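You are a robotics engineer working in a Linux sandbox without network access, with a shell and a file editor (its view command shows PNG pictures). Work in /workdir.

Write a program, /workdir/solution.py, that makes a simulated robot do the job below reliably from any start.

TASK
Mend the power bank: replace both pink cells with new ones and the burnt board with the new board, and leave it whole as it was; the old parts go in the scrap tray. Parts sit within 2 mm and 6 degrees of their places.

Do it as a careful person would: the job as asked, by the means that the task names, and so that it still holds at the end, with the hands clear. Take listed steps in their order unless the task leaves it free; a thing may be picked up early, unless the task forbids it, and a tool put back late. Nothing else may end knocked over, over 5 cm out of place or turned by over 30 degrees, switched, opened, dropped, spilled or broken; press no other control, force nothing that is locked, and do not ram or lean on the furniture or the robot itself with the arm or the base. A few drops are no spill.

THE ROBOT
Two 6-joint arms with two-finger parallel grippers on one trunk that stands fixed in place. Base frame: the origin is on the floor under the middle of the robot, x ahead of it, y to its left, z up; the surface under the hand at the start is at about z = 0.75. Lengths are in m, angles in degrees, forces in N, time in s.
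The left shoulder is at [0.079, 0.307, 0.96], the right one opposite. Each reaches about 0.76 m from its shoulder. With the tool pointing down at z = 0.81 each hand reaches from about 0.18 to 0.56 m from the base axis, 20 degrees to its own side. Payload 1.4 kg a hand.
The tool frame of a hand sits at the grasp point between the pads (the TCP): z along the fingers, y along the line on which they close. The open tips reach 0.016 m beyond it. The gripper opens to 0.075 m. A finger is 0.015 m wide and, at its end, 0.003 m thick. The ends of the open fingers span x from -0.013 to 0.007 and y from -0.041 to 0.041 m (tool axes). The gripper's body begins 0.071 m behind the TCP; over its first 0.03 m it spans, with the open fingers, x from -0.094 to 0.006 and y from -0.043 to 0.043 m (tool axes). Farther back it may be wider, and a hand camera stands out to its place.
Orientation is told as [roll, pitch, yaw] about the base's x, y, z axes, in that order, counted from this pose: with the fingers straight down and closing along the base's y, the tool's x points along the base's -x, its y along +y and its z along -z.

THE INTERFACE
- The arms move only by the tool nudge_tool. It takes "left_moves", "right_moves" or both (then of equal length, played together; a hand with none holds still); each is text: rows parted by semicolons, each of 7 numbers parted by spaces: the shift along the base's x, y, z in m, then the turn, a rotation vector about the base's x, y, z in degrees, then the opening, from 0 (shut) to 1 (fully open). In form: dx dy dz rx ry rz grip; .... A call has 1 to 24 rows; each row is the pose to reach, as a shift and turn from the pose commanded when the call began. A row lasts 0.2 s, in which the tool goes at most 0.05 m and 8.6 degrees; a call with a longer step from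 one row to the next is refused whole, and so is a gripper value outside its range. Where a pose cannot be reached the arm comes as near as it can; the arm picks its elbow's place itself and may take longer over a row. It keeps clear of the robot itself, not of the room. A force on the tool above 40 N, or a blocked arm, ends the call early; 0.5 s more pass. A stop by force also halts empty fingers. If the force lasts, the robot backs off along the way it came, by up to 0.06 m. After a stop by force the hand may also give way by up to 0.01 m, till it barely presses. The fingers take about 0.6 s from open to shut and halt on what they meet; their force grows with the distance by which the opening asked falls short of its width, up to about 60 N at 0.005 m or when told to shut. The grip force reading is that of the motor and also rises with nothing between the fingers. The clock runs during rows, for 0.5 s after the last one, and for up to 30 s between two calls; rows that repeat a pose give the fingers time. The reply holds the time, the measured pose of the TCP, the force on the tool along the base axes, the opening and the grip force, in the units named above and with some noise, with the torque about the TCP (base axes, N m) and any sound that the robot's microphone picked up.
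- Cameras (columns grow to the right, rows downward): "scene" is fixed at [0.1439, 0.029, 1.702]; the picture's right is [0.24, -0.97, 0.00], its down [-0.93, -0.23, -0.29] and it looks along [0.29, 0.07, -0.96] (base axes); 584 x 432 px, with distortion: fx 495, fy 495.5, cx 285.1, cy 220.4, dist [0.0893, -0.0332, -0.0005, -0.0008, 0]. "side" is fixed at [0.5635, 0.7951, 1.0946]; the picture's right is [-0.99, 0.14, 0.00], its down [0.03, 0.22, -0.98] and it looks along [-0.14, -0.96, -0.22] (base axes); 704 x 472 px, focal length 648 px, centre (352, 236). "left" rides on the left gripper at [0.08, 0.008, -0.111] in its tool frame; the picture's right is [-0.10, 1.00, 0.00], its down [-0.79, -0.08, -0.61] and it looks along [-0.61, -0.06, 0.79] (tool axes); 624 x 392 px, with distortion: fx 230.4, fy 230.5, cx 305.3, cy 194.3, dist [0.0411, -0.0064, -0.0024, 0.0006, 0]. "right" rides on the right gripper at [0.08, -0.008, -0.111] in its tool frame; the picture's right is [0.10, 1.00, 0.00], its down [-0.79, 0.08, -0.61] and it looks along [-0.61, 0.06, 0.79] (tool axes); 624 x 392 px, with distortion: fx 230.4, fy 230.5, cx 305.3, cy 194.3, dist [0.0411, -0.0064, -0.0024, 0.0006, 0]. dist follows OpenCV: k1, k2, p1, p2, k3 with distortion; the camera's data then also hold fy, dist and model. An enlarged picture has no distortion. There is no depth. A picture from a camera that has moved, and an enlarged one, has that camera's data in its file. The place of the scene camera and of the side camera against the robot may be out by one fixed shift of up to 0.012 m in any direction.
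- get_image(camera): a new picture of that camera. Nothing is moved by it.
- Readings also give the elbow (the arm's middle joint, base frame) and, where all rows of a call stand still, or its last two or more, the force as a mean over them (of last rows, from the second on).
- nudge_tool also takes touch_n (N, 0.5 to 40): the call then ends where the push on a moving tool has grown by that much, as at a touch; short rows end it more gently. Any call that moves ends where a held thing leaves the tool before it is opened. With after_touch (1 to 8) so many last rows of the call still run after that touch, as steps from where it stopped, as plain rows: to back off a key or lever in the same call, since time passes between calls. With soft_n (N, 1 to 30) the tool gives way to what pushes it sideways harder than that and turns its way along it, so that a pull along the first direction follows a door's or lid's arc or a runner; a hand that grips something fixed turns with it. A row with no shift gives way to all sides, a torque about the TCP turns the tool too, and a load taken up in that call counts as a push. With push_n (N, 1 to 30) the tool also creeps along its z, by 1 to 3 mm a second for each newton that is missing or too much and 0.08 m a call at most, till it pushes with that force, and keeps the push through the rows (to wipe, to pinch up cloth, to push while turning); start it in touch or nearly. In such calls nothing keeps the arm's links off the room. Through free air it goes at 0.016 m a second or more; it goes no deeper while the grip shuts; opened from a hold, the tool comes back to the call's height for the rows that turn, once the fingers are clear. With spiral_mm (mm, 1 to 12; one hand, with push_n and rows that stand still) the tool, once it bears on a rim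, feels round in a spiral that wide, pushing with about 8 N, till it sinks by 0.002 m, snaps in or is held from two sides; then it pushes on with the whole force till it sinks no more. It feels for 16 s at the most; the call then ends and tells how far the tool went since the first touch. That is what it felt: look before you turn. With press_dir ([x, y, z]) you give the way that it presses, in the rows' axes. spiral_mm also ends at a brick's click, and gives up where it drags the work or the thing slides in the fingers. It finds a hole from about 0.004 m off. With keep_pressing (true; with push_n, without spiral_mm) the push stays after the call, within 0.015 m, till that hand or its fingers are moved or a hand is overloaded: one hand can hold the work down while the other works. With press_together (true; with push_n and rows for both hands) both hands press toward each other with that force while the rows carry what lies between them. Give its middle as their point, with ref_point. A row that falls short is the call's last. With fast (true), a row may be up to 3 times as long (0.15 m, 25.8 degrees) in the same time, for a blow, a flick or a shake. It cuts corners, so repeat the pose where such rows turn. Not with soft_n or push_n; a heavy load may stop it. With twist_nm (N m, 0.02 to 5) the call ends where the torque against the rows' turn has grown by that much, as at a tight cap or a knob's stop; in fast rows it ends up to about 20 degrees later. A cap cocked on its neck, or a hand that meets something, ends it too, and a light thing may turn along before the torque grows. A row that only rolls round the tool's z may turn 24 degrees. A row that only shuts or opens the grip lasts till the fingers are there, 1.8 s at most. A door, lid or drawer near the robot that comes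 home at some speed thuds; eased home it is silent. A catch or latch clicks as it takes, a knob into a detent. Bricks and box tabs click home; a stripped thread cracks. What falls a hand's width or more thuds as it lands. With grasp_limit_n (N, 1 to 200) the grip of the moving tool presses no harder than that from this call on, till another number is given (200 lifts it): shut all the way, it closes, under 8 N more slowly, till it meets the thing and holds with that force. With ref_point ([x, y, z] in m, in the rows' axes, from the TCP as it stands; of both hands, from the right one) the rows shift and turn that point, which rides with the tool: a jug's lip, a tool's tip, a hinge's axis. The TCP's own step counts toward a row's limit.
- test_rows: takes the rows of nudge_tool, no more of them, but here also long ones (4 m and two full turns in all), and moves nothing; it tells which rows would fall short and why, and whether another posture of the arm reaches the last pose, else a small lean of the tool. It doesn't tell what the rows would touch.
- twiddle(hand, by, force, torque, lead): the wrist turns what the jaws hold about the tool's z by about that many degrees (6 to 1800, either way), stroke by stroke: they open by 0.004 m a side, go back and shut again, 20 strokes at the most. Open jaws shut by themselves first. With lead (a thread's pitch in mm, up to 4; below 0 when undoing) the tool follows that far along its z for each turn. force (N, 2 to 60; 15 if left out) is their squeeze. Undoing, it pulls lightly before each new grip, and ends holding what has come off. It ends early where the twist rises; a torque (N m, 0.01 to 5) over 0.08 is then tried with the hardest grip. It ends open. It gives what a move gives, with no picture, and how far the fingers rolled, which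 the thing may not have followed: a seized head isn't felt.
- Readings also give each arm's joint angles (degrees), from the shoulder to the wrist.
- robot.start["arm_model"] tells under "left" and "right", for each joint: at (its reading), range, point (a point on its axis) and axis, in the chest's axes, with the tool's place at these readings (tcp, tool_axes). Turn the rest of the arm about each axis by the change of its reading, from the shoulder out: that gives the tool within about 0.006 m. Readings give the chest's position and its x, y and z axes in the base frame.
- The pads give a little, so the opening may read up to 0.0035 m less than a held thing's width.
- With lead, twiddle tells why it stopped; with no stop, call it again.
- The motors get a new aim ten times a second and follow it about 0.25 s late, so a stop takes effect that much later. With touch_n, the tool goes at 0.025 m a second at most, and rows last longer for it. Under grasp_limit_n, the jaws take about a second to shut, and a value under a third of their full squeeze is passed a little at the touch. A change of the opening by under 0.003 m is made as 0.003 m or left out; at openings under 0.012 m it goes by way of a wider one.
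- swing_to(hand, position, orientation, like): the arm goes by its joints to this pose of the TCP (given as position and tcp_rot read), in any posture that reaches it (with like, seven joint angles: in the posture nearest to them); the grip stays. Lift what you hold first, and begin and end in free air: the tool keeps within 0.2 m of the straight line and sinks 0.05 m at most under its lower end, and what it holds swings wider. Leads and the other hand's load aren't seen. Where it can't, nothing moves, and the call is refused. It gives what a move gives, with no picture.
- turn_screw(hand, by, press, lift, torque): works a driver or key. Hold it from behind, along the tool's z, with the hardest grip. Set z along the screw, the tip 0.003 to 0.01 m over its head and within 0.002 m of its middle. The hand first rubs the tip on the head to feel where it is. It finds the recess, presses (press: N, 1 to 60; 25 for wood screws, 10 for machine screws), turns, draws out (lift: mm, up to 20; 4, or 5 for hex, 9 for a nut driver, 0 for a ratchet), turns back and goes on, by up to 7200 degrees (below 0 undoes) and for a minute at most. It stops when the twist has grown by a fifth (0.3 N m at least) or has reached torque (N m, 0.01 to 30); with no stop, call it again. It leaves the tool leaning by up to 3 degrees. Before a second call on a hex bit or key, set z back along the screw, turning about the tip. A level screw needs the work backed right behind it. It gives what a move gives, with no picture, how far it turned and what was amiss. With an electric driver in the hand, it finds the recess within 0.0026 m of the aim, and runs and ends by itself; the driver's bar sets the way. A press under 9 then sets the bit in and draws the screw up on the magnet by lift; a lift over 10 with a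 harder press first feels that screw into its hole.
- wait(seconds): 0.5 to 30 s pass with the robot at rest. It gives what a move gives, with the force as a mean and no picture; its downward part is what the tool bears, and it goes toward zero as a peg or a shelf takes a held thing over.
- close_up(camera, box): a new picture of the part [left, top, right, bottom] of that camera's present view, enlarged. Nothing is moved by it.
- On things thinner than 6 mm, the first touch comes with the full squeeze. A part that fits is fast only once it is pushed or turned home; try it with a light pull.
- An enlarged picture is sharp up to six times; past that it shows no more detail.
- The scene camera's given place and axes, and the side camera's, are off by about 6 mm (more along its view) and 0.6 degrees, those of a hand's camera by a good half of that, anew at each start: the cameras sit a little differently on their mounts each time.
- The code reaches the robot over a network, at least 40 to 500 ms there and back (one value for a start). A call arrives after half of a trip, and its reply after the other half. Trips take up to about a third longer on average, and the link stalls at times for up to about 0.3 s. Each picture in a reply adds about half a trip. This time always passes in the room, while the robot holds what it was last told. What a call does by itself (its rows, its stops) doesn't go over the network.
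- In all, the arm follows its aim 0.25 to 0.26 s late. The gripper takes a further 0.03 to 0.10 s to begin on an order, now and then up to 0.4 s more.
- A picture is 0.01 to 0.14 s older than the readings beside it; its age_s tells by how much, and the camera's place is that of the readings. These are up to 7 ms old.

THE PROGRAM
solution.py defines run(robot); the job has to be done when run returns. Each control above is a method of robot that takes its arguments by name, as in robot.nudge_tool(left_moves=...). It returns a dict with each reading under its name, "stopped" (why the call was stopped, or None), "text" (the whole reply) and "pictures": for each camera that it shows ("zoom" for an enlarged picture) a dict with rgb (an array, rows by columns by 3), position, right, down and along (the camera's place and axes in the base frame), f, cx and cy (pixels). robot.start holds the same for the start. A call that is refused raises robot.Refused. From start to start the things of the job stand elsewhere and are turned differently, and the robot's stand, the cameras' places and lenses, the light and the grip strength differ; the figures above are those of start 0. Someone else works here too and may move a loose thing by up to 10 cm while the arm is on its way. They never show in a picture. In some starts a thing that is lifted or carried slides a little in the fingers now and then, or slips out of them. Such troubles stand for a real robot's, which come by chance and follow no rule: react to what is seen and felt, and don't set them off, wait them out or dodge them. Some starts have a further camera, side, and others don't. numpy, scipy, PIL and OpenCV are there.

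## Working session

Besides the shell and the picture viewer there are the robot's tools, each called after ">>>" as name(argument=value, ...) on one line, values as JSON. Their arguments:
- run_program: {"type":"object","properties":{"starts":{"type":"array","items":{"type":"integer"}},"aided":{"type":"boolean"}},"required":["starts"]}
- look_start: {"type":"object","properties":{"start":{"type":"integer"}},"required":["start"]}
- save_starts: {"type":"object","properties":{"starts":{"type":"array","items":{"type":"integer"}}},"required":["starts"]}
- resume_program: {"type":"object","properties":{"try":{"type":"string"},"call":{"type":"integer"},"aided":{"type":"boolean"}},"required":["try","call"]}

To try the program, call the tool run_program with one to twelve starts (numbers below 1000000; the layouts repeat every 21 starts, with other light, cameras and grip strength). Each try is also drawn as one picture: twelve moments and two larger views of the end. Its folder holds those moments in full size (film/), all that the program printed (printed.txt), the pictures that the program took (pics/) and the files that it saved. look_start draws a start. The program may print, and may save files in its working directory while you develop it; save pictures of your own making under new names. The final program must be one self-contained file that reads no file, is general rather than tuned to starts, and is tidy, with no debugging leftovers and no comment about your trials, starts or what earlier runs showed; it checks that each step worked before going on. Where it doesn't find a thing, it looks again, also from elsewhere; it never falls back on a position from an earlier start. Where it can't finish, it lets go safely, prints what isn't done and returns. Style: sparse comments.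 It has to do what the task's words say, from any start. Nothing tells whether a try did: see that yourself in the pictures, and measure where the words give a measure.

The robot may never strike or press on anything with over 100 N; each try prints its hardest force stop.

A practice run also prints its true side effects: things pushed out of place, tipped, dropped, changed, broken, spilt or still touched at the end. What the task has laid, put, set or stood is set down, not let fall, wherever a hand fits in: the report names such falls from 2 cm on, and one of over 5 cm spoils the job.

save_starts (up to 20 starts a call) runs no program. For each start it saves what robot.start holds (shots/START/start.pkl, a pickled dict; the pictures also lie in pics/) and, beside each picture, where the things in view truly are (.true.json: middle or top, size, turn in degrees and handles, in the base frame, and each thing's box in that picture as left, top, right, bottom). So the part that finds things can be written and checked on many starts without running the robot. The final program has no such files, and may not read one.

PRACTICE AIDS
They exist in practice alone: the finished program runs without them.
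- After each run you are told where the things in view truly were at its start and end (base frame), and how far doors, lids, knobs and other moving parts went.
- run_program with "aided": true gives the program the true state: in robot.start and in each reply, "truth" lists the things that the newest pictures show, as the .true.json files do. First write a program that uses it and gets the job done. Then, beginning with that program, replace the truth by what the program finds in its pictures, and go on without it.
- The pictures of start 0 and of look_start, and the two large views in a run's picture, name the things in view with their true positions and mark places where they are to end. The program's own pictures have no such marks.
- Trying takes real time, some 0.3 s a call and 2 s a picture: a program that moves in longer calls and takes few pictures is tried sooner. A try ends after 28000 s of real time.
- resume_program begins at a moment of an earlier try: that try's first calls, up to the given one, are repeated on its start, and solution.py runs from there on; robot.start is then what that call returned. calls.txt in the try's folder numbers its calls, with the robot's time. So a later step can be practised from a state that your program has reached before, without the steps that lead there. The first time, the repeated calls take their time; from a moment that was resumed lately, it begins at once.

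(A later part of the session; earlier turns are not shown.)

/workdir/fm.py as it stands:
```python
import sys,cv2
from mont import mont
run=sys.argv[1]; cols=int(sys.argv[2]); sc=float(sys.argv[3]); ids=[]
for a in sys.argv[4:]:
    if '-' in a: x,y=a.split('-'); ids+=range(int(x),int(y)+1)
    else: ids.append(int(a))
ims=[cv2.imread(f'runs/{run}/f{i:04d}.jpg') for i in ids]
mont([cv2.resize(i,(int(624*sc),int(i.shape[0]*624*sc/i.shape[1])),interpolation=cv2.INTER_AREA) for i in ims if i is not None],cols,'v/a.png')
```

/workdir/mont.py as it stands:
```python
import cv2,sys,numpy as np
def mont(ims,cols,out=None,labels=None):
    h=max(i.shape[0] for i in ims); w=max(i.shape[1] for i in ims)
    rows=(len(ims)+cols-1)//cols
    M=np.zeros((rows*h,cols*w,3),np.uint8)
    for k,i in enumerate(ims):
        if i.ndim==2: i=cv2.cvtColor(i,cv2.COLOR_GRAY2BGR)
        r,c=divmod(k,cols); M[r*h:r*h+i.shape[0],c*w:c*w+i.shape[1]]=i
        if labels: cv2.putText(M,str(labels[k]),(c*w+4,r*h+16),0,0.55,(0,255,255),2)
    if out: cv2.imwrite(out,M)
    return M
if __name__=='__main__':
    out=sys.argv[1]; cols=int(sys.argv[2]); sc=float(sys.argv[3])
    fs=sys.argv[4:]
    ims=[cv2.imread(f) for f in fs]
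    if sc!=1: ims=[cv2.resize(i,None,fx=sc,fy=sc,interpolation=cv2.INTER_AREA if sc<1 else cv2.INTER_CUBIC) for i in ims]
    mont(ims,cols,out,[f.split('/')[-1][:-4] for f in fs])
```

>>> run_program(starts=[163,164,165,166,168,169,170,171,173,174,178,181], aided=true)

```text
start 163: the program ran to its end; ended at 1249 s after 707 calls; force stops 0; side effects: none; picture: runs/066_start163/film.png
truly, at the start (base frame, m): power bank case middle [0.328, -0.071, 0.763], turned -116.0 degrees; new board middle [0.369, 0.133, 0.766], turned -92.0 degrees; new green cell middle [0.465, 0.132, 0.759], turned 110.0 degrees; new green cell middle [0.226, 0.059, 0.759], turned 35.0 degrees; white power bank lid middle [0.334, -0.058, 0.768], turned -116.0 degrees; scrap tray top [0.305, -0.215, 0.754], turned -90.0 degrees; red scrap tray middle [0.305, -0.215, 0.765], turned -90.0 degrees; white spares tray middle [0.358, 0.174, 0.756], turned -92.0 degrees; large water bottle middle [0.538, -0.371, 0.907], turned -50.0 degrees; warmer switch middle [0.487, 0.064, 0.783], slid to 0.0 (shut 0.0, open 0.016); screen warmer middle [0.57, 0.13, 0.785], turned -90.0 degrees; blue opening pick middle [0.489, 0.285, 0.75], turned -81.0 degrees; blue opening pick middle [0.529, 0.286, 0.75], turned -100.0 degrees; white glue spreader middle [0.65, -0.111, 0.753], turned -82.0 degrees; clear beaker middle [0.495, 0.405, 0.853], turned -90.0 degrees; blue opening pick middle [0.569, 0.286, 0.75], turned -95.0 degrees
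truly, at the end (base frame, m): power bank case middle [0.321, -0.07, 0.763], turned -116.0 degrees; new board middle [0.344, -0.024, 0.763], turned -116.0 degrees; new green cell middle [0.336, -0.077, 0.763], turned -116.0 degrees; new green cell middle [0.307, -0.063, 0.763], turned -116.0 degrees; yellow cell clip middle [0.321, -0.07, 0.767], turned -116.0 degrees; white power bank lid middle [0.327, -0.058, 0.768], turned -116.0 degrees; pink cell middle [0.277, -0.222, 0.763], turned -90.0 degrees; pink cell middle [0.318, -0.223, 0.763], turned -90.0 degrees; burnt board middle [0.346, -0.222, 0.758], turned 180.0 degrees; scrap tray top [0.306, -0.216, 0.754], turned -90.0 degrees; blue bottle cap middle [0.538, -0.371, 1.061], turned -50.0 degrees; large water bottle middle [0.538, -0.371, 0.907], turned -50.0 degrees; clear beaker middle [0.495, 0.405, 0.853], turned -90.0 degrees; red scrap tray middle [0.306, -0.216, 0.765], turned -90.0 degrees; white spares tray middle [0.358, 0.174, 0.756], turned -92.0 degrees; blue opening pick middle [0.489, 0.285, 0.75], turned -81.0 degrees
truly, parts that move: warmer switch slides from 0 (shut) to 16 (open) mm: 0 at the start, 0 to 0 on the way, 0 at the end
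Setback: something is in the way of the burnt board
Setback: the burnt board is not to be seen
Setback: the burnt board is not to be seen
Setback: the cell clip is not to be seen
The power bank is mended.
troubles 4 calls 707 pics 219 real 867 cpu 114

start 164: the program ran to its end; ended at 1088 s after 730 calls; force stops 0; side effects: none; picture: runs/066_start164/film.png
truly, at the start (base frame, m): power bank case middle [0.55, 0.118, 0.763], turned -47.0 degrees; new board middle [0.489, 0.03, 0.766], turned -45.0 degrees; new green cell middle [0.342, 0.031, 0.759], turned -42.0 degrees; new green cell middle [0.675, 0.042, 0.759], turned -68.0 degrees; white power bank lid middle [0.541, 0.128, 0.768], turned -47.0 degrees; scrap tray top [0.638, -0.13, 0.754], turned -57.0 degrees; clear beaker middle [0.382, 0.389, 0.853], turned -45.0 degrees; antistatic brush middle [0.26, 0.401, 0.804], turned -41.0 degrees; white spares tray middle [0.453, 0.05, 0.756], turned -45.0 degrees; blue opening pick middle [0.462, 0.3, 0.75], turned -36.0 degrees; blue opening pick middle [0.49, 0.329, 0.75], turned -55.0 degrees; grey tool pot middle [0.467, 0.453, 0.84], turned -45.0 degrees; water-damaged green board middle [0.289, 0.495, 0.802], turned -41.0 degrees; blue opening pick middle [0.518, 0.357, 0.75], turned -50.0 degrees; warmer switch middle [0.617, 0.142, 0.783], slid to -0.0 (shut 0.0, open 0.016); screen warmer middle [0.629, 0.248, 0.785], turned -45.0 degrees
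truly, at the end (base frame, m): power bank case middle [0.539, 0.123, 0.763], turned -47.0 degrees; new board middle [0.504, 0.161, 0.763], turned -48.0 degrees; new green cell middle [0.551, 0.135, 0.763], turned -47.0 degrees; new green cell middle [0.527, 0.112, 0.763], turned -47.0 degrees; white power bank lid middle [0.529, 0.134, 0.768], turned -47.0 degrees; pink cell middle [0.625, -0.12, 0.763], turned 32.0 degrees; pink cell middle [0.643, -0.161, 0.763], turned 33.0 degrees; burnt board middle [0.679, -0.105, 0.758], turned -146.0 degrees; scrap tray top [0.639, -0.129, 0.754], turned -57.0 degrees; clear beaker middle [0.382, 0.389, 0.853], turned -45.0 degrees; antistatic brush middle [0.26, 0.401, 0.804], turned -41.0 degrees; water-damaged green board middle [0.289, 0.495, 0.802], turned -41.0 degrees; kitchen scale tare button middle [0.176, 0.523, 0.819], slid to -0.0 (shut 0.0, open 0.002); grey tool pot middle [0.467, 0.453, 0.84], turned -45.0 degrees; bath start key middle [0.428, 0.533, 0.85], slid to -0.0 (shut 0.0, open 0.002); bath lid middle [0.465, 0.607, 0.915], turned to -0.0 degrees (shut 0.0, open 105.0)
truly, parts that move: warmer switch slides from 0 (shut) to 16 (open) mm: -0 at the start, -0 to -0 on the way, -0 at the end; bath start key slides from 0 (shut) to 2 (open) mm: -0 at the start, -0 to -0 on the way, -0 at the end; bath lid turns from 0 (shut) to 105 (open) degrees: -0 at the start, -0 to -0 on the way, -0 at the end; kitchen scale tare button slides from 0 (shut) to 2 (open) mm: -0 at the start, -0 to -0 on the way, -0 at the end
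The power bank is mended.
troubles 0 calls 730 pics 192 real 790 cpu 100

start 165: the program ran to its end; ended at 862 s after 578 calls; force stops 0; side effects: none; picture: runs/066_start165/film.png
truly, at the start (base frame, m): power bank case middle [0.378, 0.004, 0.763], turned -54.0 degrees; new board middle [0.367, 0.125, 0.766], turned -90.0 degrees; new green cell middle [0.464, 0.232, 0.759], turned -93.0 degrees; new green cell middle [0.276, 0.294, 0.759], turned -132.0 degrees; white power bank lid middle [0.37, 0.016, 0.768], turned -54.0 degrees; burnt board middle [0.348, 0.046, 0.763], turned -54.0 degrees; scrap tray top [0.355, -0.165, 0.754], turned -90.0 degrees; red scrap tray middle [0.355, -0.165, 0.765], turned -90.0 degrees; white spares tray middle [0.355, 0.165, 0.756], turned -90.0 degrees; large water bottle middle [0.588, -0.321, 0.907], turned -50.0 degrees; blue bottle cap middle [0.588, -0.321, 1.061], turned -50.0 degrees; warmer switch middle [0.537, 0.114, 0.783], slid to -0.0 (shut 0.0, open 0.016); white glue spreader middle [0.7, -0.06, 0.753], turned -82.0 degrees; screen warmer middle [0.62, 0.18, 0.785], turned -90.0 degrees
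truly, at the end (base frame, m): power bank case middle [0.365, 0.005, 0.763], turned -54.0 degrees; new board middle [0.335, 0.046, 0.763], turned -54.0 degrees; new green cell middle [0.352, -0.005, 0.763], turned -55.0 degrees; new green cell middle [0.378, 0.014, 0.763], turned -54.0 degrees; yellow cell clip middle [0.365, 0.005, 0.767], turned -54.0 degrees; white power bank lid middle [0.357, 0.016, 0.768], turned -54.0 degrees; pink cell middle [0.35, -0.178, 0.763], turned -90.0 degrees; pink cell middle [0.391, -0.173, 0.763], turned -91.0 degrees; burnt board middle [0.325, -0.159, 0.758], turned -15.0 degrees; scrap tray top [0.356, -0.166, 0.754], turned -90.0 degrees; blue bottle cap middle [0.588, -0.321, 1.061], turned -50.0 degrees; large water bottle middle [0.588, -0.321, 0.907], turned -50.0 degrees; red scrap tray middle [0.356, -0.166, 0.765], turned -90.0 degrees; clear beaker middle [0.545, 0.455, 0.853], turned -90.0 degrees; white spares tray middle [0.355, 0.165, 0.756], turned -90.0 degrees
truly, parts that move: warmer switch slides from 0 (shut) to 16 (open) mm: -0 at the start, -0 to -0 on the way, -0 at the end
The power bank is mended.
troubles 0 calls 578 pics 171 real 684 cpu 87

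start 166: the program ran to its end; ended at 893 s after 650 calls; force stops 0; side effects: none; picture: runs/066_start166/film.png
truly, at the start (base frame, m): power bank case middle [0.45, -0.154, 0.763], turned -103.0 degrees; new board middle [0.282, 0.0, 0.766], turned -115.0 degrees; new green cell middle [0.338, -0.097, 0.759], turned 164.0 degrees; new green cell middle [0.302, 0.243, 0.759], turned -30.0 degrees; white power bank lid middle [0.453, -0.141, 0.768], turned -103.0 degrees; burnt board middle [0.461, -0.105, 0.763], turned -103.0 degrees; scrap tray top [0.305, -0.215, 0.754], turned -90.0 degrees; white spares tray middle [0.289, 0.042, 0.756], turned -115.0 degrees; red scrap tray middle [0.305, -0.215, 0.765], turned -90.0 degrees; blue bottle cap middle [0.538, -0.371, 1.061], turned -50.0 degrees; large water bottle middle [0.538, -0.371, 0.907], turned -50.0 degrees; warmer switch middle [0.487, 0.064, 0.783], slid to -0.0 (shut 0.0, open 0.016); screen warmer middle [0.57, 0.13, 0.785], turned -90.0 degrees; blue opening pick middle [0.488, 0.285, 0.75], turned -81.0 degrees; blue opening pick middle [0.529, 0.286, 0.75], turned -100.0 degrees; white glue spreader middle [0.65, -0.11, 0.753], turned -82.0 degrees
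truly, at the end (base frame, m): power bank case middle [0.452, -0.154, 0.763], turned -102.0 degrees; new board middle [0.463, -0.104, 0.763], turned -102.0 degrees; new green cell middle [0.436, -0.151, 0.763], turned -102.0 degrees; new green cell middle [0.468, -0.158, 0.763], turned -102.0 degrees; white power bank lid middle [0.455, -0.141, 0.768], turned -102.0 degrees; pink cell middle [0.276, -0.22, 0.763], turned -90.0 degrees; pink cell middle [0.317, -0.222, 0.763], turned -91.0 degrees; burnt board middle [0.345, -0.215, 0.758], turned 179.0 degrees; scrap tray top [0.305, -0.216, 0.754], turned -90.0 degrees; blue bottle cap middle [0.538, -0.371, 1.061], turned -50.0 degrees; large water bottle middle [0.538, -0.371, 0.907], turned -50.0 degrees; clear beaker middle [0.495, 0.405, 0.853], turned -90.0 degrees; red scrap tray middle [0.305, -0.216, 0.765], turned -90.0 degrees; blue opening pick middle [0.488, 0.285, 0.75], turned -81.0 degrees; grey tool pot middle [0.6, 0.39, 0.84], turned -90.0 degrees; water-damaged green board middle [0.505, 0.545, 0.802], turned -86.0 degrees
truly, parts that move: warmer switch slides from 0 (shut) to 16 (open) mm: -0 at the start, -0 to -0 on the way, -0 at the end
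The power bank is mended.
troubles 0 calls 650 pics 171 real 723 cpu 89

start 168: the program ran to its end; ended at 1392 s after 793 calls; force stops 0; side effects: none; picture: runs/066_start168/film.png
truly, at the start (base frame, m): power bank case middle [0.455, -0.157, 0.763], turned -107.0 degrees; new board middle [0.521, 0.118, 0.766], turned -146.0 degrees; new green cell middle [0.629, 0.052, 0.759], turned 116.0 degrees; new green cell middle [0.519, -0.003, 0.759], turned 127.0 degrees; white power bank lid middle [0.46, -0.144, 0.768], turned -107.0 degrees; burnt board middle [0.471, -0.108, 0.763], turned -107.0 degrees; scrap tray top [0.368, -0.04, 0.754], turned -66.0 degrees; large water bottle middle [0.366, -0.395, 0.907], turned -95.0 degrees; blue bottle cap middle [0.366, -0.395, 1.061], turned -95.0 degrees; red scrap tray middle [0.368, -0.04, 0.765], turned -66.0 degrees; white glue spreader middle [0.629, -0.29, 0.753], turned -127.0 degrees; warmer switch middle [0.637, -0.052, 0.783], slid to -0.0 (shut 0.0, open 0.016); clear swing hood middle [0.473, -0.575, 0.943], turned to -0.0 degrees (shut 0.0, open 72.0); tall black gift box lid middle [0.563, -0.543, 0.946], turned -135.0 degrees; blue swing-hood box middle [0.482, -0.583, 0.912], turned -135.0 degrees; tall black gift box middle [0.563, -0.543, 0.92], turned -135.0 degrees
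truly, at the end (base frame, m): power bank case middle [0.467, -0.166, 0.763], turned -108.0 degrees; new board middle [0.483, -0.117, 0.763], turned -107.0 degrees; new green cell middle [0.452, -0.161, 0.763], turned -107.0 degrees; new green cell middle [0.483, -0.171, 0.763], turned -107.0 degrees; white power bank lid middle [0.472, -0.152, 0.768], turned -108.0 degrees; pink cell middle [0.379, -0.055, 0.763], turned -64.0 degrees; pink cell middle [0.412, -0.032, 0.763], turned -64.0 degrees; burnt board middle [0.348, -0.054, 0.758], turned 26.0 degrees; scrap tray top [0.375, -0.041, 0.754], turned -64.0 degrees; blue bottle cap middle [0.366, -0.395, 1.061], turned -95.0 degrees; large water bottle middle [0.366, -0.395, 0.907], turned -95.0 degrees; clear swing hood middle [0.473, -0.575, 0.943], turned to -0.0 degrees (shut 0.0, open 72.0); blue swing-hood box middle [0.482, -0.583, 0.912], turned -135.0 degrees; tall black gift box lid middle [0.563, -0.543, 0.946], turned -135.0 degrees; white lotion bottle cap middle [0.482, -0.68, 1.048], turned -108.0 degrees; steel wristwatch middle [0.35, -0.685, 0.899], turned -107.0 degrees
truly, parts that move: warmer switch slides from 0 (shut) to 16 (open) mm: -0 at the start, -0 to -0 on the way, -0 at the end; clear swing hood turns from 0 (shut) to 72 (open) degrees: -0 at the start, -0 to -0 on the way, -0 at the end
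Setback: the fingers do not get down beside the lid
The power bank is mended.
troubles 1 calls 793 pics 207 real 956 cpu 121

start 169: the program ran to its end; ended at 897 s after 650 calls; force stops 0; side effects: none; picture: runs/066_start169/film.png
truly, at the start (base frame, m): power bank case middle [0.493, 0.057, 0.763], turned -110.0 degrees; new board middle [0.467, 0.175, 0.766], turned -90.0 degrees; new green cell middle [0.404, -0.022, 0.759], turned -117.0 degrees; new green cell middle [0.518, 0.341, 0.759], turned -25.0 degrees; white power bank lid middle [0.498, 0.07, 0.768], turned -110.0 degrees; burnt board middle [0.511, 0.105, 0.763], turned -110.0 degrees; scrap tray top [0.517, -0.083, 0.754], turned 92.0 degrees; red scrap tray middle [0.517, -0.083, 0.765], turned 92.0 degrees; white spares tray middle [0.455, 0.215, 0.756], turned -90.0 degrees; warmer switch middle [0.637, 0.164, 0.783], slid to -0.0 (shut 0.0, open 0.016); large water bottle middle [0.688, -0.271, 0.907], turned -50.0 degrees; blue bottle cap middle [0.688, -0.271, 1.061], turned -50.0 degrees
truly, at the end (base frame, m): power bank case middle [0.492, 0.059, 0.763], turned -112.0 degrees; new board middle [0.511, 0.106, 0.763], turned -112.0 degrees; new green cell middle [0.507, 0.053, 0.763], turned -112.0 degrees; new green cell middle [0.477, 0.065, 0.763], turned -113.0 degrees; white power bank lid middle [0.497, 0.072, 0.768], turned -112.0 degrees; pink cell middle [0.489, -0.091, 0.763], turned -88.0 degrees; pink cell middle [0.522, -0.092, 0.763], turned -88.0 degrees; burnt board middle [0.548, -0.081, 0.758], turned -178.0 degrees; scrap tray top [0.518, -0.084, 0.754], turned 92.0 degrees; white spares tray middle [0.455, 0.215, 0.756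], turned -90.0 degrees; blue bottle cap middle [0.688, -0.271, 1.061], turned -50.0 degrees
truly, parts that move: warmer switch slides from 0 (shut) to 16 (open) mm: -0 at the start, -0 to -0 on the way, -0 at the end
Setback: the fingers missed the burnt board
The power bank is mended.
troubles 1 calls 650 pics 166 real 713 cpu 86

start 170: the program ran to its end; ended at 873 s after 646 calls; force stops 0; side effects: none; picture: runs/066_start170/film.png
truly, at the start (base frame, m): power bank case middle [0.376, -0.005, 0.763], turned -123.0 degrees; new board middle [0.374, 0.157, 0.766], turned -112.0 degrees; new green cell middle [0.463, 0.18, 0.759], turned -121.0 degrees; new green cell middle [0.494, 0.058, 0.759], turned -37.0 degrees; white power bank lid middle [0.384, 0.006, 0.768], turned -123.0 degrees; burnt board middle [0.404, 0.037, 0.763], turned -123.0 degrees; scrap tray top [0.355, -0.165, 0.754], turned -90.0 degrees; red scrap tray middle [0.355, -0.165, 0.765], turned -90.0 degrees; white spares tray middle [0.377, 0.198, 0.756], turned -112.0 degrees; warmer switch middle [0.537, 0.114, 0.783], slid to -0.0 (shut 0.0, open 0.016); large water bottle middle [0.588, -0.321, 0.907], turned -50.0 degrees; blue bottle cap middle [0.588, -0.321, 1.061], turned -50.0 degrees; screen warmer middle [0.62, 0.18, 0.785], turned -90.0 degrees; blue opening pick middle [0.539, 0.335, 0.75], turned -81.0 degrees; blue opening pick middle [0.579, 0.336, 0.75], turned -100.0 degrees; clear beaker middle [0.545, 0.455, 0.853], turned -90.0 degrees
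truly, at the end (base frame, m): power bank case middle [0.384, 0.003, 0.763], turned -120.0 degrees; new board middle [0.41, 0.047, 0.763], turned -121.0 degrees; new green cell middle [0.37, 0.012, 0.763], turned -120.0 degrees; new green cell middle [0.398, -0.005, 0.763], turned -120.0 degrees; yellow cell clip middle [0.384, 0.003, 0.767], turned -121.0 degrees; white power bank lid middle [0.391, 0.015, 0.768], turned -120.0 degrees; pink cell middle [0.353, -0.18, 0.763], turned -90.0 degrees; pink cell middle [0.396, -0.173, 0.763], turned -90.0 degrees; burnt board middle [0.332, -0.16, 0.758], turned 0.0 degrees; scrap tray top [0.356, -0.167, 0.754], turned -90.0 degrees; blue bottle cap middle [0.588, -0.321, 1.061], turned -50.0 degrees; large water bottle middle [0.588, -0.321, 0.907], turned -50.0 degrees; clear beaker middle [0.545, 0.455, 0.853], turned -90.0 degrees; white spares tray middle [0.377, 0.198, 0.756], turned -112.0 degrees; red scrap tray middle [0.356, -0.167, 0.765], turned -90.0 degrees; antistatic brush middle [0.468, 0.549, 0.804], turned -86.0 degrees
truly, parts that move: warmer switch slides from 0 (shut) to 16 (open) mm: -0 at the start, -0 to -0 on the way, -0 at the end
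Setback: the new cell slipped from the fingers
Setback: the fingers do not get down beside the new cell
Setback: the fingers do not get down beside the new cell
Setback: the fingers do not get down beside the new cell
The power bank is mended.
troubles 4 calls 646 pics 190 real 734 cpu 104

start 171: the program ran to its end; ended at 844 s after 549 calls; force stops 0; side effects: none; picture: runs/066_start171/film.png
truly, at the start (base frame, m): power bank case middle [0.305, 0.038, 0.763], turned -100.0 degrees; new board middle [0.377, 0.202, 0.766], turned -112.0 degrees; new green cell middle [0.367, 0.317, 0.763], turned 39.0 degrees; new green cell middle [0.452, 0.077, 0.759], turned -78.0 degrees; white power bank lid middle [0.308, 0.051, 0.768], turned -100.0 degrees; burnt board middle [0.314, 0.088, 0.763], turned -100.0 degrees; scrap tray top [0.305, -0.115, 0.754], turned -90.0 degrees; white spares tray middle [0.381, 0.244, 0.756], turned -112.0 degrees; red scrap tray middle [0.305, -0.115, 0.765], turned -90.0 degrees; warmer switch middle [0.487, 0.164, 0.783], slid to -0.0 (shut 0.0, open 0.016); blue opening pick middle [0.489, 0.385, 0.75], turned -81.0 degrees; screen warmer middle [0.57, 0.23, 0.785], turned -90.0 degrees; clear beaker middle [0.495, 0.505, 0.853], turned -90.0 degrees; blue opening pick middle [0.529, 0.386, 0.75], turned -100.0 degrees; blue opening pick middle [0.569, 0.386, 0.75], turned -95.0 degrees; blue bottle cap middle [0.538, -0.271, 1.061], turned -50.0 degrees
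truly, at the end (base frame, m): power bank case middle [0.303, 0.042, 0.763], turned -100.0 degrees; new board middle [0.312, 0.092, 0.763], turned -100.0 degrees; new green cell middle [0.319, 0.039, 0.763], turned -100.0 degrees; new green cell middle [0.287, 0.045, 0.764], turned -100.0 degrees; white power bank lid middle [0.306, 0.056, 0.768], turned -100.0 degrees; pink cell middle [0.278, -0.119, 0.763], turned -121.0 degrees; pink cell middle [0.336, -0.135, 0.763], turned -120.0 degrees; burnt board middle [0.316, -0.124, 0.758], turned -31.0 degrees; scrap tray top [0.308, -0.12, 0.754], turned -91.0 degrees; blue bottle cap middle [0.538, -0.271, 1.061], turned -50.0 degrees; large water bottle middle [0.538, -0.271, 0.907], turned -50.0 degrees; clear beaker middle [0.495, 0.505, 0.853], turned -90.0 degrees; white spares tray middle [0.381, 0.244, 0.756], turned -112.0 degrees; antistatic brush middle [0.418, 0.599, 0.804], turned -86.0 degrees; red scrap tray middle [0.308, -0.12, 0.765], turned -91.0 degrees; blue opening pick middle [0.489, 0.385, 0.75], turned -81.0 degrees
truly, parts that move: warmer switch slides from 0 (shut) to 16 (open) mm: -0 at the start, -0 to -0 on the way, -0 at the end
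The power bank is mended.
troubles 0 calls 549 pics 151 real 664 cpu 81

start 173: the program ran to its end; ended at 1392 s after 757 calls; force stops 0; side effects: none; picture: runs/066_start173/film.png
truly, at the start (base frame, m): power bank case middle [0.444, -0.125, 0.763], turned 178.0 degrees; new board middle [0.527, 0.183, 0.766], turned -131.0 degrees; new green cell middle [0.582, 0.08, 0.759], turned 164.0 degrees; new green cell middle [0.632, 0.135, 0.759], turned -23.0 degrees; white power bank lid middle [0.458, -0.125, 0.768], turned 178.0 degrees; scrap tray top [0.392, 0.08, 0.754], turned -154.0 degrees; large water bottle middle [0.366, -0.324, 0.907], turned -95.0 degrees; blue bottle cap middle [0.366, -0.324, 1.061], turned -95.0 degrees; red scrap tray middle [0.392, 0.08, 0.765], turned -154.0 degrees; clear swing hood middle [0.474, -0.504, 0.943], turned to -0.0 degrees (shut 0.0, open 72.0); blue swing-hood box middle [0.482, -0.512, 0.912], turned -135.0 degrees; tall black gift box lid middle [0.563, -0.472, 0.946], turned -135.0 degrees; tall black gift box middle [0.563, -0.472, 0.92], turned -135.0 degrees; white spares tray middle [0.544, 0.222, 0.756], turned -131.0 degrees; steel wristwatch middle [0.35, -0.615, 0.899], turned -107.0 degrees; white glue spreader middle [0.629, -0.219, 0.753], turned -127.0 degrees
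truly, at the end (base frame, m): power bank case middle [0.445, -0.127, 0.763], turned 178.0 degrees; new board middle [0.496, -0.128, 0.763], turned 178.0 degrees; new green cell middle [0.446, -0.11, 0.763], turned 179.0 degrees; new green cell middle [0.445, -0.143, 0.763], turned 179.0 degrees; white power bank lid middle [0.459, -0.127, 0.768], turned 178.0 degrees; pink cell middle [0.412, 0.059, 0.763], turned 25.0 degrees; pink cell middle [0.388, 0.111, 0.763], turned 26.0 degrees; burnt board middle [0.394, 0.084, 0.758], turned 115.0 degrees; scrap tray top [0.395, 0.083, 0.754], turned -154.0 degrees; blue bottle cap middle [0.366, -0.324, 1.061], turned -95.0 degrees; large water bottle middle [0.366, -0.324, 0.907], turned -95.0 degrees; clear swing hood middle [0.474, -0.504, 0.943], turned to -0.0 degrees (shut 0.0, open 72.0); white lotion bottle cap middle [0.482, -0.609, 1.048], turned -108.0 degrees; blue swing-hood box middle [0.482, -0.512, 0.912], turned -135.0 degrees; steel wristwatch middle [0.35, -0.615, 0.899], turned -107.0 degrees; tall black gift box lid middle [0.563, -0.472, 0.946], turned -135.0 degrees
truly, parts that move: clear swing hood turns from 0 (shut) to 72 (open) degrees: -0 at the start, -0 to -0 on the way, -0 at the end; watch bracelet end turns from 0 (shut) to 100 (open) degrees: -0 at the start, -0 to -0 on the way, -0 at the end; warmer switch slides from 0 (shut) to 16 (open) mm: -0 at the start, -0 to -0 on the way, -0 at the end
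Setback: the new cell is not to be seen
The power bank is mended.
troubles 1 calls 757 pics 196 real 906 cpu 105

start 174: the program ran to its end; ended at 946 s after 692 calls; force stops 0; side effects: none; picture: runs/066_start174/film.png
truly, at the start (base frame, m): power bank case middle [0.523, -0.149, 0.763], turned -100.0 degrees; new board middle [0.62, 0.11, 0.766], turned -144.0 degrees; new green cell middle [0.469, 0.116, 0.759], turned -133.0 degrees; new green cell middle [0.618, -0.069, 0.759], turned -55.0 degrees; white power bank lid middle [0.525, -0.135, 0.768], turned -100.0 degrees; burnt board middle [0.532, -0.098, 0.763], turned -100.0 degrees; scrap tray top [0.426, -0.041, 0.754], turned 126.0 degrees; blue bottle cap middle [0.436, -0.325, 1.061], turned -95.0 degrees; large water bottle middle [0.436, -0.325, 0.907], turned -95.0 degrees; red scrap tray middle [0.426, -0.041, 0.765], turned 126.0 degrees; clear swing hood middle [0.544, -0.505, 0.943], turned to -0.0 degrees (shut 0.0, open 72.0); blue swing-hood box middle [0.552, -0.512, 0.912], turned -135.0 degrees
truly, at the end (base frame, m): power bank case middle [0.534, -0.137, 0.763], turned -100.0 degrees; new board middle [0.543, -0.087, 0.763], turned -101.0 degrees; new green cell middle [0.55, -0.14, 0.763], turned -100.0 degrees; new green cell middle [0.518, -0.134, 0.763], turned -100.0 degrees; yellow cell clip middle [0.534, -0.137, 0.767], turned -101.0 degrees; white power bank lid middle [0.536, -0.123, 0.768], turned -100.0 degrees; pink cell middle [0.412, -0.065, 0.763], turned -54.0 degrees; pink cell middle [0.464, -0.027, 0.763], turned -54.0 degrees; burnt board middle [0.435, -0.038, 0.758], turned 37.0 degrees; scrap tray top [0.427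, -0.042, 0.754], turned 126.0 degrees; blue bottle cap middle [0.436, -0.325, 1.061], turned -95.0 degrees; large water bottle middle [0.436, -0.325, 0.907], turned -95.0 degrees; clear swing hood middle [0.544, -0.505, 0.943], turned to -0.0 degrees (shut 0.0, open 72.0); steel wristwatch middle [0.42, -0.615, 0.899], turned -107.0 degrees; white lotion bottle cap middle [0.553, -0.609, 1.048], turned -108.0 degrees; blue swing-hood box middle [0.552, -0.512, 0.912], turned -135.0 degrees
truly, parts that move: clear swing hood turns from 0 (shut) to 72 (open) degrees: -0 at the start, -0 to -0 on the way, -0 at the end; watch bracelet end turns from 0 (shut) to 100 (open) degrees: -0 at the start, -0 to -0 on the way, -0 at the end; warmer switch slides from 0 (shut) to 16 (open) mm: -0 at the start, -0 to -0 on the way, -0 at the end
The power bank is mended.
troubles 0 calls 692 pics 198 real 774 cpu 109

start 178: the program ran to its end; ended at 1207 s after 727 calls; force stops 0; side effects: none; picture: runs/066_start178/film.png
truly, at the start (base frame, m): power bank case middle [0.461, -0.065, 0.763], turned -79.0 degrees; new board middle [0.495, 0.056, 0.766], turned -83.0 degrees; new green cell middle [0.597, 0.2, 0.759], turned 167.0 degrees; new green cell middle [0.606, 0.088, 0.759], turned -60.0 degrees; white power bank lid middle [0.458, -0.052, 0.768], turned -79.0 degrees; burnt board middle [0.451, -0.015, 0.763], turned -79.0 degrees; scrap tray top [0.635, -0.092, 0.754], turned -38.0 degrees; white spares tray middle [0.478, 0.095, 0.756], turned -83.0 degrees; antistatic brush middle [0.618, 0.499, 0.804], turned -86.0 degrees; red scrap tray middle [0.635, -0.092, 0.765], turned -38.0 degrees; clear beaker middle [0.695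, 0.405, 0.853], turned -90.0 degrees
truly, at the end (base frame, m): power bank case middle [0.459, -0.065, 0.763], turned -78.0 degrees; new board middle [0.449, -0.015, 0.763], turned -78.0 degrees; new green cell middle [0.443, -0.069, 0.763], turned -78.0 degrees; new green cell middle [0.475, -0.062, 0.763], turned -78.0 degrees; yellow cell clip middle [0.459, -0.065, 0.767], turned -78.0 degrees; white power bank lid middle [0.456, -0.052, 0.768], turned -78.0 degrees; pink cell middle [0.666, -0.091, 0.763], turned -129.0 degrees; pink cell middle [0.637, -0.069, 0.763], turned -129.0 degrees; burnt board middle [0.625, -0.115, 0.758], turned 52.0 degrees; scrap tray top [0.638, -0.091, 0.754], turned -38.0 degrees
truly, parts that move: warmer switch slides from 0 (shut) to 16 (open) mm: -0 at the start, -0 to -0 on the way, -0 at the end
Setback: the new cell is not to be seen
The power bank is mended.
troubles 1 calls 727 pics 197 real 841 cpu 96

start 181: the program ran to its end; ended at 995 s after 647 calls; force stops 0; side effects: none; picture: runs/066_start181/film.png
truly, at the start (base frame, m): power bank case middle [0.503, -0.114, 0.763], turned -154.0 degrees; new board middle [0.487, 0.141, 0.766], turned -142.0 degrees; new green cell middle [0.556, 0.063, 0.759], turned 62.0 degrees; new green cell middle [0.582, 0.296, 0.759], turned -47.0 degrees; white power bank lid middle [0.516, -0.108, 0.768], turned -154.0 degrees; scrap tray top [0.354, -0.037, 0.754], turned 50.0 degrees; blue bottle cap middle [0.366, -0.325, 1.061], turned -95.0 degrees; large water bottle middle [0.366, -0.325, 0.907], turned -95.0 degrees; red scrap tray middle [0.354, -0.037, 0.765], turned 50.0 degrees; clear swing hood middle [0.473, -0.505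, 0.943], turned to -0.0 degrees (shut 0.0, open 72.0); blue swing-hood box middle [0.482, -0.512, 0.912], turned -135.0 degrees; white spares tray middle [0.511, 0.174, 0.756], turned -142.0 degrees; tall black gift box lid middle [0.563, -0.472, 0.946], turned -135.0 degrees; white glue spreader middle [0.629, -0.22, 0.753], turned -127.0 degrees; tall black gift box middle [0.563, -0.472, 0.92], turned -135.0 degrees; warmer switch middle [0.637, 0.019, 0.783], slid to -0.0 (shut 0.0, open 0.016)
truly, at the end (base frame, m): power bank case middle [0.493, -0.114, 0.763], turned -153.0 degrees; new board middle [0.539, -0.091, 0.763], turned -152.0 degrees; new green cell middle [0.501, -0.129, 0.763], turned -153.0 degrees; new green cell middle [0.486, -0.1, 0.763], turned -154.0 degrees; white power bank lid middle [0.506, -0.108, 0.768], turned -153.0 degrees; pink cell middle [0.342, -0.046, 0.763], turned -130.0 degrees; pink cell middle [0.376, -0.065, 0.763], turned -130.0 degrees; burnt board middle [0.331, -0.02, 0.758], turned -40.0 degrees; scrap tray top [0.354, -0.039, 0.754], turned 50.0 degrees; blue bottle cap middle [0.366, -0.325, 1.061], turned -95.0 degrees; large water bottle middle [0.366, -0.325, 0.907], turned -95.0 degrees; clear swing hood middle [0.473, -0.505, 0.943], turned to -0.0 degrees (shut 0.0, open 72.0); white lotion bottle cap middle [0.482, -0.609, 1.048], turned -108.0 degrees; blue swing-hood box middle [0.482, -0.512, 0.912], turned -135.0 degrees; steel wristwatch middle [0.35, -0.615, 0.899], turned -107.0 degrees; tall black gift box lid middle [0.563, -0.472, 0.946], turned -135.0 degrees
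truly, parts that move: clear swing hood turns from 0 (shut) to 72 (open) degrees: -0 at the start, -0 to -0 on the way, -0 at the end; warmer switch slides from 0 (shut) to 16 (open) mm: -0 at the start, -0 to -0 on the way, -0 at the end; watch bracelet end turns from 0 (shut) to 100 (open) degrees: -0 at the start, -0 to -0 on the way, -0 at the end
The power bank is mended.
troubles 0 calls 647 pics 168 real 771 cpu 92
```

```bash
cd /workdir; ./ctx 066_start163 14 6 | head -120
```

```text
  way left cost 0.0 top 356
    f151 l m:power bank 0.75 505 [ 0.3 2.5 0.1 0.3 -0. -0.2]
    f152 l m:power bank 0.73 451 [ 1.3 2. -0. 0.3 0.1 0.2]
    f153 l m:power bank 0.75 406 [ 0.7 1.4 -0. 0.3 -0. 0.1]
    f154 l m:power bank 0.76 396 [-0.2 0.6 -0.1 0.2 -0.1 -0.1]
  down [ 0.3 -0.8 0.4 0.1 -0.4 0. ] q [ 43. 41. 97. 33. 62. -70.] F [ 0.1 0. -0.3]
  grip 0 -> 42.3
  >> c447 nudge_tool  heard: pop
  way right cost 0.0 top 369
    f155 l held:burnt board 0.54 77 [-0.2 -0.5 -0.1 -0.1 0.2 0.1]
    f156 l held:burnt board 0.54 75 [-0.2 -0.5 -0.1 -0.1 0.1 0.2]
SET_DOWN c454 burnt board [ 440. -160.] -60 
  way left cost 0.0 top 78
  down [ 9.8 1.9 13.2 0.3 -2.3 0.1] q [50. 66. 49. 31. 86. -7.] F [ 2.2 -2.7 -9.1]
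  !! c461 something is in the way of the burnt board
RECOVER c461
SET_DOWN c464 burnt board [ 420. -160.] -75 
  way left cost 0.0 top 69
  down [ 7.8 2.5 13.6 0.9 -2. -0.1] q [ 51. 64. 54. 31. 79. -20.] F [ 0.7 -2.1 -6.2]
  press 4 z 13.8 -> z 14.2 over 31
  grip 52 -> 52.5
    f157 l m:burnt board 0.44 83 [-0.2 -5.5 1.7 -1.8 -1. -0.9]
    f158 l m:burnt board 0.44 79 [-0.2 -5.6 1.5 -1.7 -1. -0.9]
  !! c476 the burnt board is not to be seen
RECOVER c476
FIND c476 burnt board
    f159 l trial:burnt board 0.41 67 [ -6.9 3. 15.1 6.6 7.5 -17. ]
    f160 l trial:burnt board 0.28 29 [ 1.1 -16.7 -4. 9.3 0.3 22.8]
    f161 l trial:burnt board 0.21 21 [ -2.8 -17.3 -15.8 -4.1 4.2 -0.1]
    f162 l trial:burnt board 0.40 63 [ 5.6 13.9 4.4 2.5 5.5 7.3]
--
    f184 r trial:burnt board 0.27 30 [-2.9 -4.5 3.3 1.6 -2.5 20.7]
    f185 r trial:burnt board 0.25 32 [ 3.8 6. -9.9 -3.5 7.2 -2.1]
    f186 r trial:burnt board 0.16 22 [ 6.7 -1.8 -7.1 -0.3 2.3 -11.4]
    f187 r trial:burnt board 0.11 14 [ 2.1 8. 3.3 -2.7 1.4 -10.5]
    f188 r trial:burnt board 0.15 26 [ 7.3 -1.4 -8.3 -2.3 6.1 -10.3]
    f189 l trial:burnt board 0.51 87 [-5.4 12.1 10.1 -2.6 5.7 -8.2]
    f190 l trial:burnt board 0.33 32 [ 4.6 -3. 9.2 0.5 1.9 -3. ]
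    f191 l trial:burnt board 0.47 45 [-7.8 19.4 20.7 -1.6 11. -9.4]
  booked burnt board False None err [25.5 11.5]
PICK_UP c506 burnt board [right cost 2.3 A tilt -18 roll 0/0 last [ 342. -222.] 0]
  way left cost 0.0 top 369
  way right cost 0.0 top 360
    f192 r m:burnt board 0.35 63 [ 5. -6.4 -7.9 7.7 7.1 3.7]
    f193 r m:burnt board 0.42 70 [-13.8 -1.3 27.6 7.3 14. 1.2]
  !! c511 the burnt board is not to be seen
RECOVER c511
FIND c511 burnt board
    f194 r trial:burnt board 0.33 38 [ 0.9 -8.3 3.8 2. -4. 7.2]
    f195 r trial:burnt board 0.42 81 [ 15.7 -6.4 -15.5 -13.1 -15. -5.3]
    f196 r trial:burnt board 0.43 79 [ 13.7 -4.4 -15.5 -14.4 -13.8 4.6]
    f197 r trial:burnt board 0.69 125 [ 6.7 -4.1 6.7 -4. -19.8 -23.8]
--
    f255 s trial:pink cell 0.55 66 [ 2.1 -5. 11.5 2.8 0. 0. ]
    f256 s trial:pink cell 0.67 79 [ 2. 4. 10.1 1.5 0.1 0.1]
    f257 s trial:pink cell 0.67 79 [ 2. -6. 10.1 1.5 0.1 0.1]
  booked pink cell True [ -4. -13. 17.] err [1.2 2.9]
    f258 s trial:burnt board 0.10 11 [-8.7 -7.8 -4.1 3.2 0.8 -9.2]
    f259 s trial:burnt board 0.14 15 [ 9.8 4. 0.3 -0.7 -0.2 -23.9]
    f260 s trial:burnt board 0.10 6 [-2.9 8.3 -1.3 -0.7 -0.4 -7.2]
    f261 s trial:burnt board 0.29 19 [-1.1 -0.5 0.1 -0. 0.2 19.1]
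    f262 s trial:burnt board 0.52 50 [ -1.9 -7.2 -21.7 -11.4 10.4 -21.5]
    f263 s trial:burnt board 0.51 50 [ -1.9 -5. -21.3 -7.9 12.2 17.8]
PICK_UP c612 cell clip [left cost 0.0 A tilt -18 roll 0/0 last [325. -68.] -116]
  way left cost 0.0 top 358
    f264 l m:cell clip 0.00 0 [ 0. 0. 0. 0. -0. 0.]
    f265 l m:cell clip 0.00 0 [0. 0. 0. 0. 0. 0.]
  !! c615 the cell clip is not to be seen
RECOVER c615
FIND c615 cell clip
    f266 l trial:cell clip 0.84 102 [-3.1 2.3 1.2 0.5 -1. -0.4]
    f267 l trial:cell clip 0.84 102 [-3.1 2.3 1.2 0.5 -1. -0.4]
    f268 l trial:cell clip 0.84 102 [-3.1 2.3 1.2 0.5 -1. -0.4]
    f269 l trial:cell clip 0.58 71 [ 7.2 -6.8 3.5 -14. -3.8 -13.7]
```

```bash
cd /workdir; grep -n "^PULL_OUT\|^SET_DOWN\|^PICK\|MOVED\|^PUT" runs/066_start163/log.txt | cut -c1-140; python3 fm.py 066_start163 3 0.7 155 157 189 197 201 264
```

```text
49:PULL_OUT c36 lid [left cost 5.2 A tilt -30 roll 0/0 mat [ 440. -100.] -90]
71:SET_DOWN c79 lid [400.  40.] -15 
78:PULL_OUT c94 cell clip [left cost 5.1 A tilt -35 roll 0/0 mat [ 400. -100.] -15]
102:SET_DOWN c139 cell clip [ 400. -100.] -30 
108:PULL_OUT c152 pink cell [left cost 4.9 A tilt -30 roll 0/0 last [ 280. -216.] -90]
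130:SET_DOWN c194 pink cell [ 280. -215.] -90 scrap tray
139:PICK_UP c209 new cell [left cost 15.3 B tilt -35 roll -10/0 mat [300.  40.] 45]
149:SET_DOWN c226 new cell [300.  40.] 45 
155:PICK_UP c239 new cell [left cost 0.3 A tilt -10 roll 0/0 last [342. -76.] -116]
166:PUT_IN c260 new cell left cell
191:PULL_OUT c290 pink cell [left cost 2.8 A tilt -30 roll 0/0 last [ 317. -220.] -90]
209:SET_DOWN c325 pink cell [ 317. -220.] -90 scrap tray
218:PICK_UP c340 new cell [left cost 12.7 B tilt -30 roll 10/0 mat [300.  40.] 45]
227:SET_DOWN c356 new cell [300.  60.] 45 
234:PICK_UP c371 new cell [left cost 0.4 A tilt -10 roll 0/0 last [311. -62.] -116]
244:PUT_IN c390 new cell right cell
273:PULL_OUT c421 burnt board [left cost 13.2 A tilt -30 roll 0/0 mat [ 440. -160.] -60]
291:SET_DOWN c454 burnt board [ 440. -160.] -60 
296:SET_DOWN c464 burnt board [ 420. -160.] -75 
344:PICK_UP c506 burnt board [right cost 2.3 A tilt -18 roll 0/0 last [ 342. -222.] 0]
362:PICK_UP c514 burnt board [right cost 1.4 B tilt -18 roll 0/0 last [ 342. -222.] -180]
372:SET_DOWN c533 burnt board [ 342. -230.] -180 scrap tray
412:PICK_UP c564 new board [left cost 0.0 A tilt -18 roll 0/0 last [349. -21.] -116]
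421:PUT_IN c581 new board board
456:PICK_UP c612 cell clip [left cost 0.0 A tilt -18 roll 0/0 last [325. -68.] -116]
472:PICK_UP c617 cell clip [left cost 1.8 A tilt -35 roll 0/0 last [325. -68.] -116]
486:PUT_IN c639 cell clip clip
506:PICK_UP c665 lid [left cost 0.0 A tilt -18 roll 0/0 last [329. -57.] -116]
515:PUT_IN c681 lid lid
```

View /workdir/v/a.png

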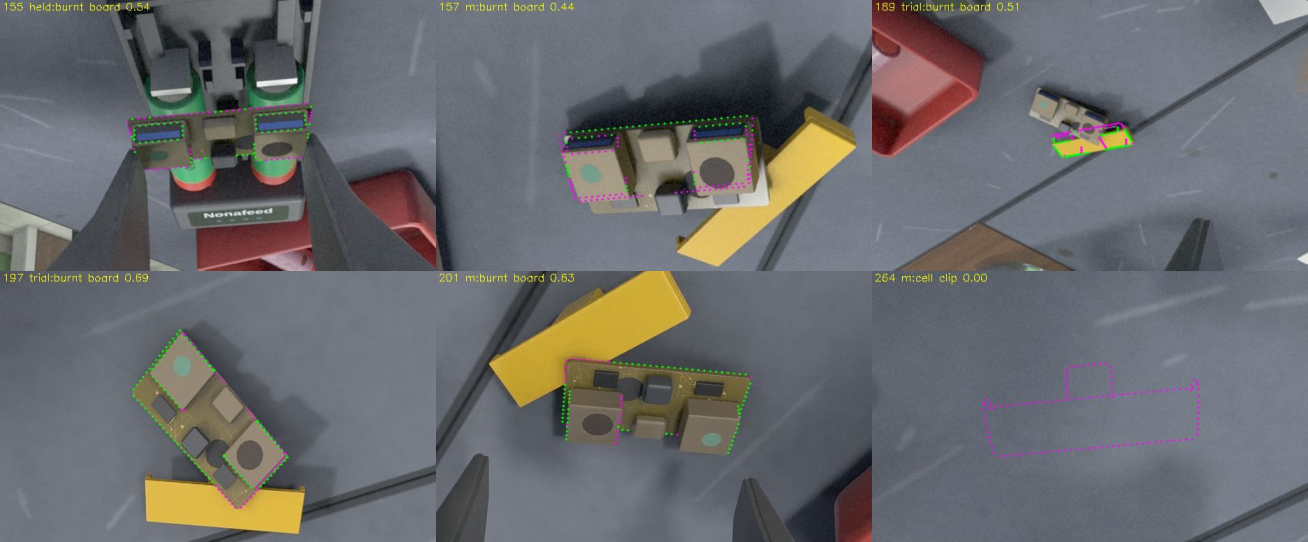

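```bash
cd /workdir; ./ctx 066_start168 9 3; echo; ./ctx 066_start169 10 6; echo; grep -n -A60 'slipped' runs/066_start170/log.txt | grep -v "wait" | cut -c1-150 | head -70
```

```text
    f28 l m:power bank 0.85 285 [ 1. 0.3 0. -0.2 0.8 -0. ]
    f29 l m:power bank 0.82 290 [ 1.5 -0.4 0.2 -0.2 0.4 0. ]
    f30 l m:power bank 0.80 279 [ 2.3 -1.8 -0.2 -0.1 0.2 -0. ]
  down [-1.7 -3.7 1. -0.1 -0.2 -0.1] q [ 40. 83. 17. 60. 50. -59.] F [-0.9 4.5 7.3]
    fine [-3. 2.5 1.3] F 9.0
    fine [-4.5 3.7 -3.4] F 4.9
    fine [ -7.6 6.7 -18. ] F 7.6
    fine [ 0.9 0.9 10.1] F 8.6
    fine [ 6.5 -4.4 22.6] F 11.8
  !! c71 the fingers do not get down beside the lid
RECOVER c71
  way right cost 2.4 top 374
TRACE c76 lid lid

  way left cost 0.0 top 352
    f109 l m:power bank 0.81 515 [-1.1 0.3 0.3 0.4 0.3 -0.1]
    f110 l m:power bank 0.75 406 [ 0.4 1. -0.3 0.3 0.1 -0.1]
    f111 l m:power bank 0.71 375 [ 0.2 0.5 -0.4 0.2 0.1 -0.1]
    f112 l m:power bank 0.70 376 [-0.2 0.2 -0.1 0.2 0.1 -0. ]
  down [ 0.6 -0.7 0.4 -0.1 -0.1 -0.1] q [ 14. 60. 62. 60. 49. -100.] F [ 0.3 -0.5 -1.3]
  grip 0 -> 50.7
  grip 56 -> 57.5
  grip 0 -> 50.7
  grip 56 -> 55.8
  !! c387 the fingers missed the burnt board
RECOVER c387
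  way right cost 0.0 top 368
TRACE c393 burnt board board
PULL_OUT c393 burnt board [left cost 15.9 A tilt -25 roll 0/0 mat [400. -40.] -90]
HOLD_CASE c393 right [54.  5.] -60 
  way left cost 0.0 top 365

141:  !! c222 the new cell slipped from the fingers
142-   TRUE [-19. -11.   6.] yaw 22 tilt 31
143-RECOVER c222
144-FIND c223 new cell
145-    f83 l trial:new cell 0.81 89 [-0.4 1.7 2.8 13.1 -2. -1.1]
146-    f84 l trial:new cell 0.75 45 [-1.4 1.4 2.8 10.9 -1.3 -0.6]
147-    f85 l trial:new cell 0.59 65 [ 1.3 10.7 4.8 10.6 -1.9 0. ]
148-    f86 l trial:new cell 0.82 89 [ -4.1 -3. -4.9 -16.2 4.2 -0.7]
149-    f87 l trial:new cell 0.82 80 [-4.3 -3.2 -5.3 42.5 -6.6 -1.3]
150-    f88 l trial:new cell 0.60 55 [-4.3 -0.5 -3.3 38.4 -6.2 0.7]
151-    f89 l trial:new cell 0.51 62 [ -7.6 -11. -9.6 -9.1 4.7 -2.7]
152-    f90 l trial:new cell 0.40 33 [-4. 2.5 -6.3 -7.1 8.3 13.8]
153-    f91 l trial:new cell 0.51 62 [-5.7 -3.6 -9.2 -9.2 4.4 -2.8]
154-PICK_UP c225 new cell [left cost 0.3 A tilt -10 roll 0/0 last [397.  -6.] -123]
155-  way left cost 0.0 top 105
156-    f92 l m:new cell 0.84 94 [ 0.3 0.6 -0.5 -0.8 -7.5 -2. ]
157-    f93 l m:new cell 0.87 98 [ 0.1 -0.2 -0.6 1.4 7.9 1.9]
158-    f94 l m:new cell 0.85 95 [ 0.7 1.6 -0.1 0.6 -0. 0.2]
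159-    f95 l m:new cell 0.84 95 [ -0.1 -0.3 -0.6 -3. -10.5 -1.8]
160-  down [-0.7 -0. 4.9 0.2 -0.1 0.2] q [ 46. 47. 82. 45. 93. -54.] F [ 1.1 -0. -3.4]
161-    fine [-0.3 0.2 4.9] F -4.5
162-    fine [0.3 0.8 4.5] F -5.3
163-    fine [0. 0.3 4.4] F -6.7
164-  !! c241 the fingers do not get down beside the new cell
165-RECOVER c241
166-FIND c244 new cell
167-    f96 l trial:new cell 0.89 102 [-0.2 -0.6 -1.3 10. -9.1 -2.1]
168-    f97 l trial:new cell 0.88 100 [ 5.4 12.6 -1.7 10.1 -4.3 8.4]
169-    f98 l trial:new cell 0.64 73 [ 1.3 6.9 -1. 8.8 -1.6 -1.6]
170-    f99 l trial:new cell 0.90 101 [ -0.6 -3.7 -7.8 -17.8 -8.1 -5.7]
171-    f100 l trial:new cell 0.88 82 [ -0.9 -6. -12.2 41.8 -7.8 -1.3]
172-    f101 l trial:new cell 0.90 102 [ 4.8 8.6 -8.8 -20.6 -9. 3.1]
173-    f102 l trial:new cell 0.88 102 [ 4.7 8. -10.5 39.3 -11.7 8.3]
174-    f103 l trial:new cell 0.68 47 [ 1.2 4.6 -10.7 34.1 -7.1 -1.5]
175-    f104 l trial:new cell 0.64 74 [ 0.9 3.3 -9.4 -20.1 5. -1.1]
176-PICK_UP c246 new cell [left cost 1.9 A tilt -10 roll 0/15 last [397.  -6.] -123]
177-  way left cost 0.0 top 90
178-    f105 l m:new cell 0.89 101 [ 1.6 2.1 1.5 1.3 -2.2 -1.1]
179-    f106 l m:new cell 0.90 102 [-0.4 -0.1 0.6 0.9 -1.5 -0.2]
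180-    f107 l m:new cell 0.89 101 [-1.3 -1.2 0.8 0.3 -2.4 -0.6]
181-    f108 l m:new cell 0.90 102 [-0.1 -0.1 0.6 0.1 -2. -0.5]
182-  down [-0.6 -0. 5.7 -0. 0.1 0. ] q [ 45. 50. 77. 49. 94. -40.] F [ 1.6 -0.1 -5.8]
183-  !! c259 the fingers do not get down beside the new cell
184-RECOVER c259
185-PICK_UP c262 new cell [left cost 1.9 A tilt -10 roll 0/-15 last [397.  -6.] -123]
186-  way left cost 0.0 top 92
187-    f109 l m:new cell 0.87 101 [-0.7 0.3 1.7 0.3 -2.1 -0.5]
188-    f110 l m:new cell 0.86 99 [-0.3 -0.1 0.6 0.4 -2.6 -0.7]
189-    f111 l m:new cell 0.88 101 [-0.1 0.2 0.8 0.4 -1.7 -0.5]
190-    f112 l m:new cell 0.86 98 [0.2 0.1 0.2 1.1 3.1 0.8]
191-  down [-0.6 0.1 3.7 -0.2 0.3 -0.2] q [ 46. 50. 78. 52. 92. -69.] F [ 0.5 -0.2 -2.6]
192-    fine [-0. 0.4 3.2] F -4.0
193-    fine [0.5 0.7 3.3] F -4.9
194-    fine [0.3 0.7 3. ] F -6.0
195-  !! c278 the fingers do not get down beside the new cell
196-RECOVER c278
197-FIND c281 new cell
198-    f113 l trial:new cell 0.86 99 [-1. -0.1 1. 13.3 -0.5 -1.2]
199-    f114 l trial:new cell 0.86 100 [ 4.7 15.2 1.3 12.3 -4.7 8.4]
200-    f115 l trial:new cell 0.62 68 [ 0.6 8.2 2.7 10.6 -1.8 -1.1]
201-    f116 l trial:new cell 0.87 100 [ -2.9 -3.3 -8. -16.7 0.7 -2.5]
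```

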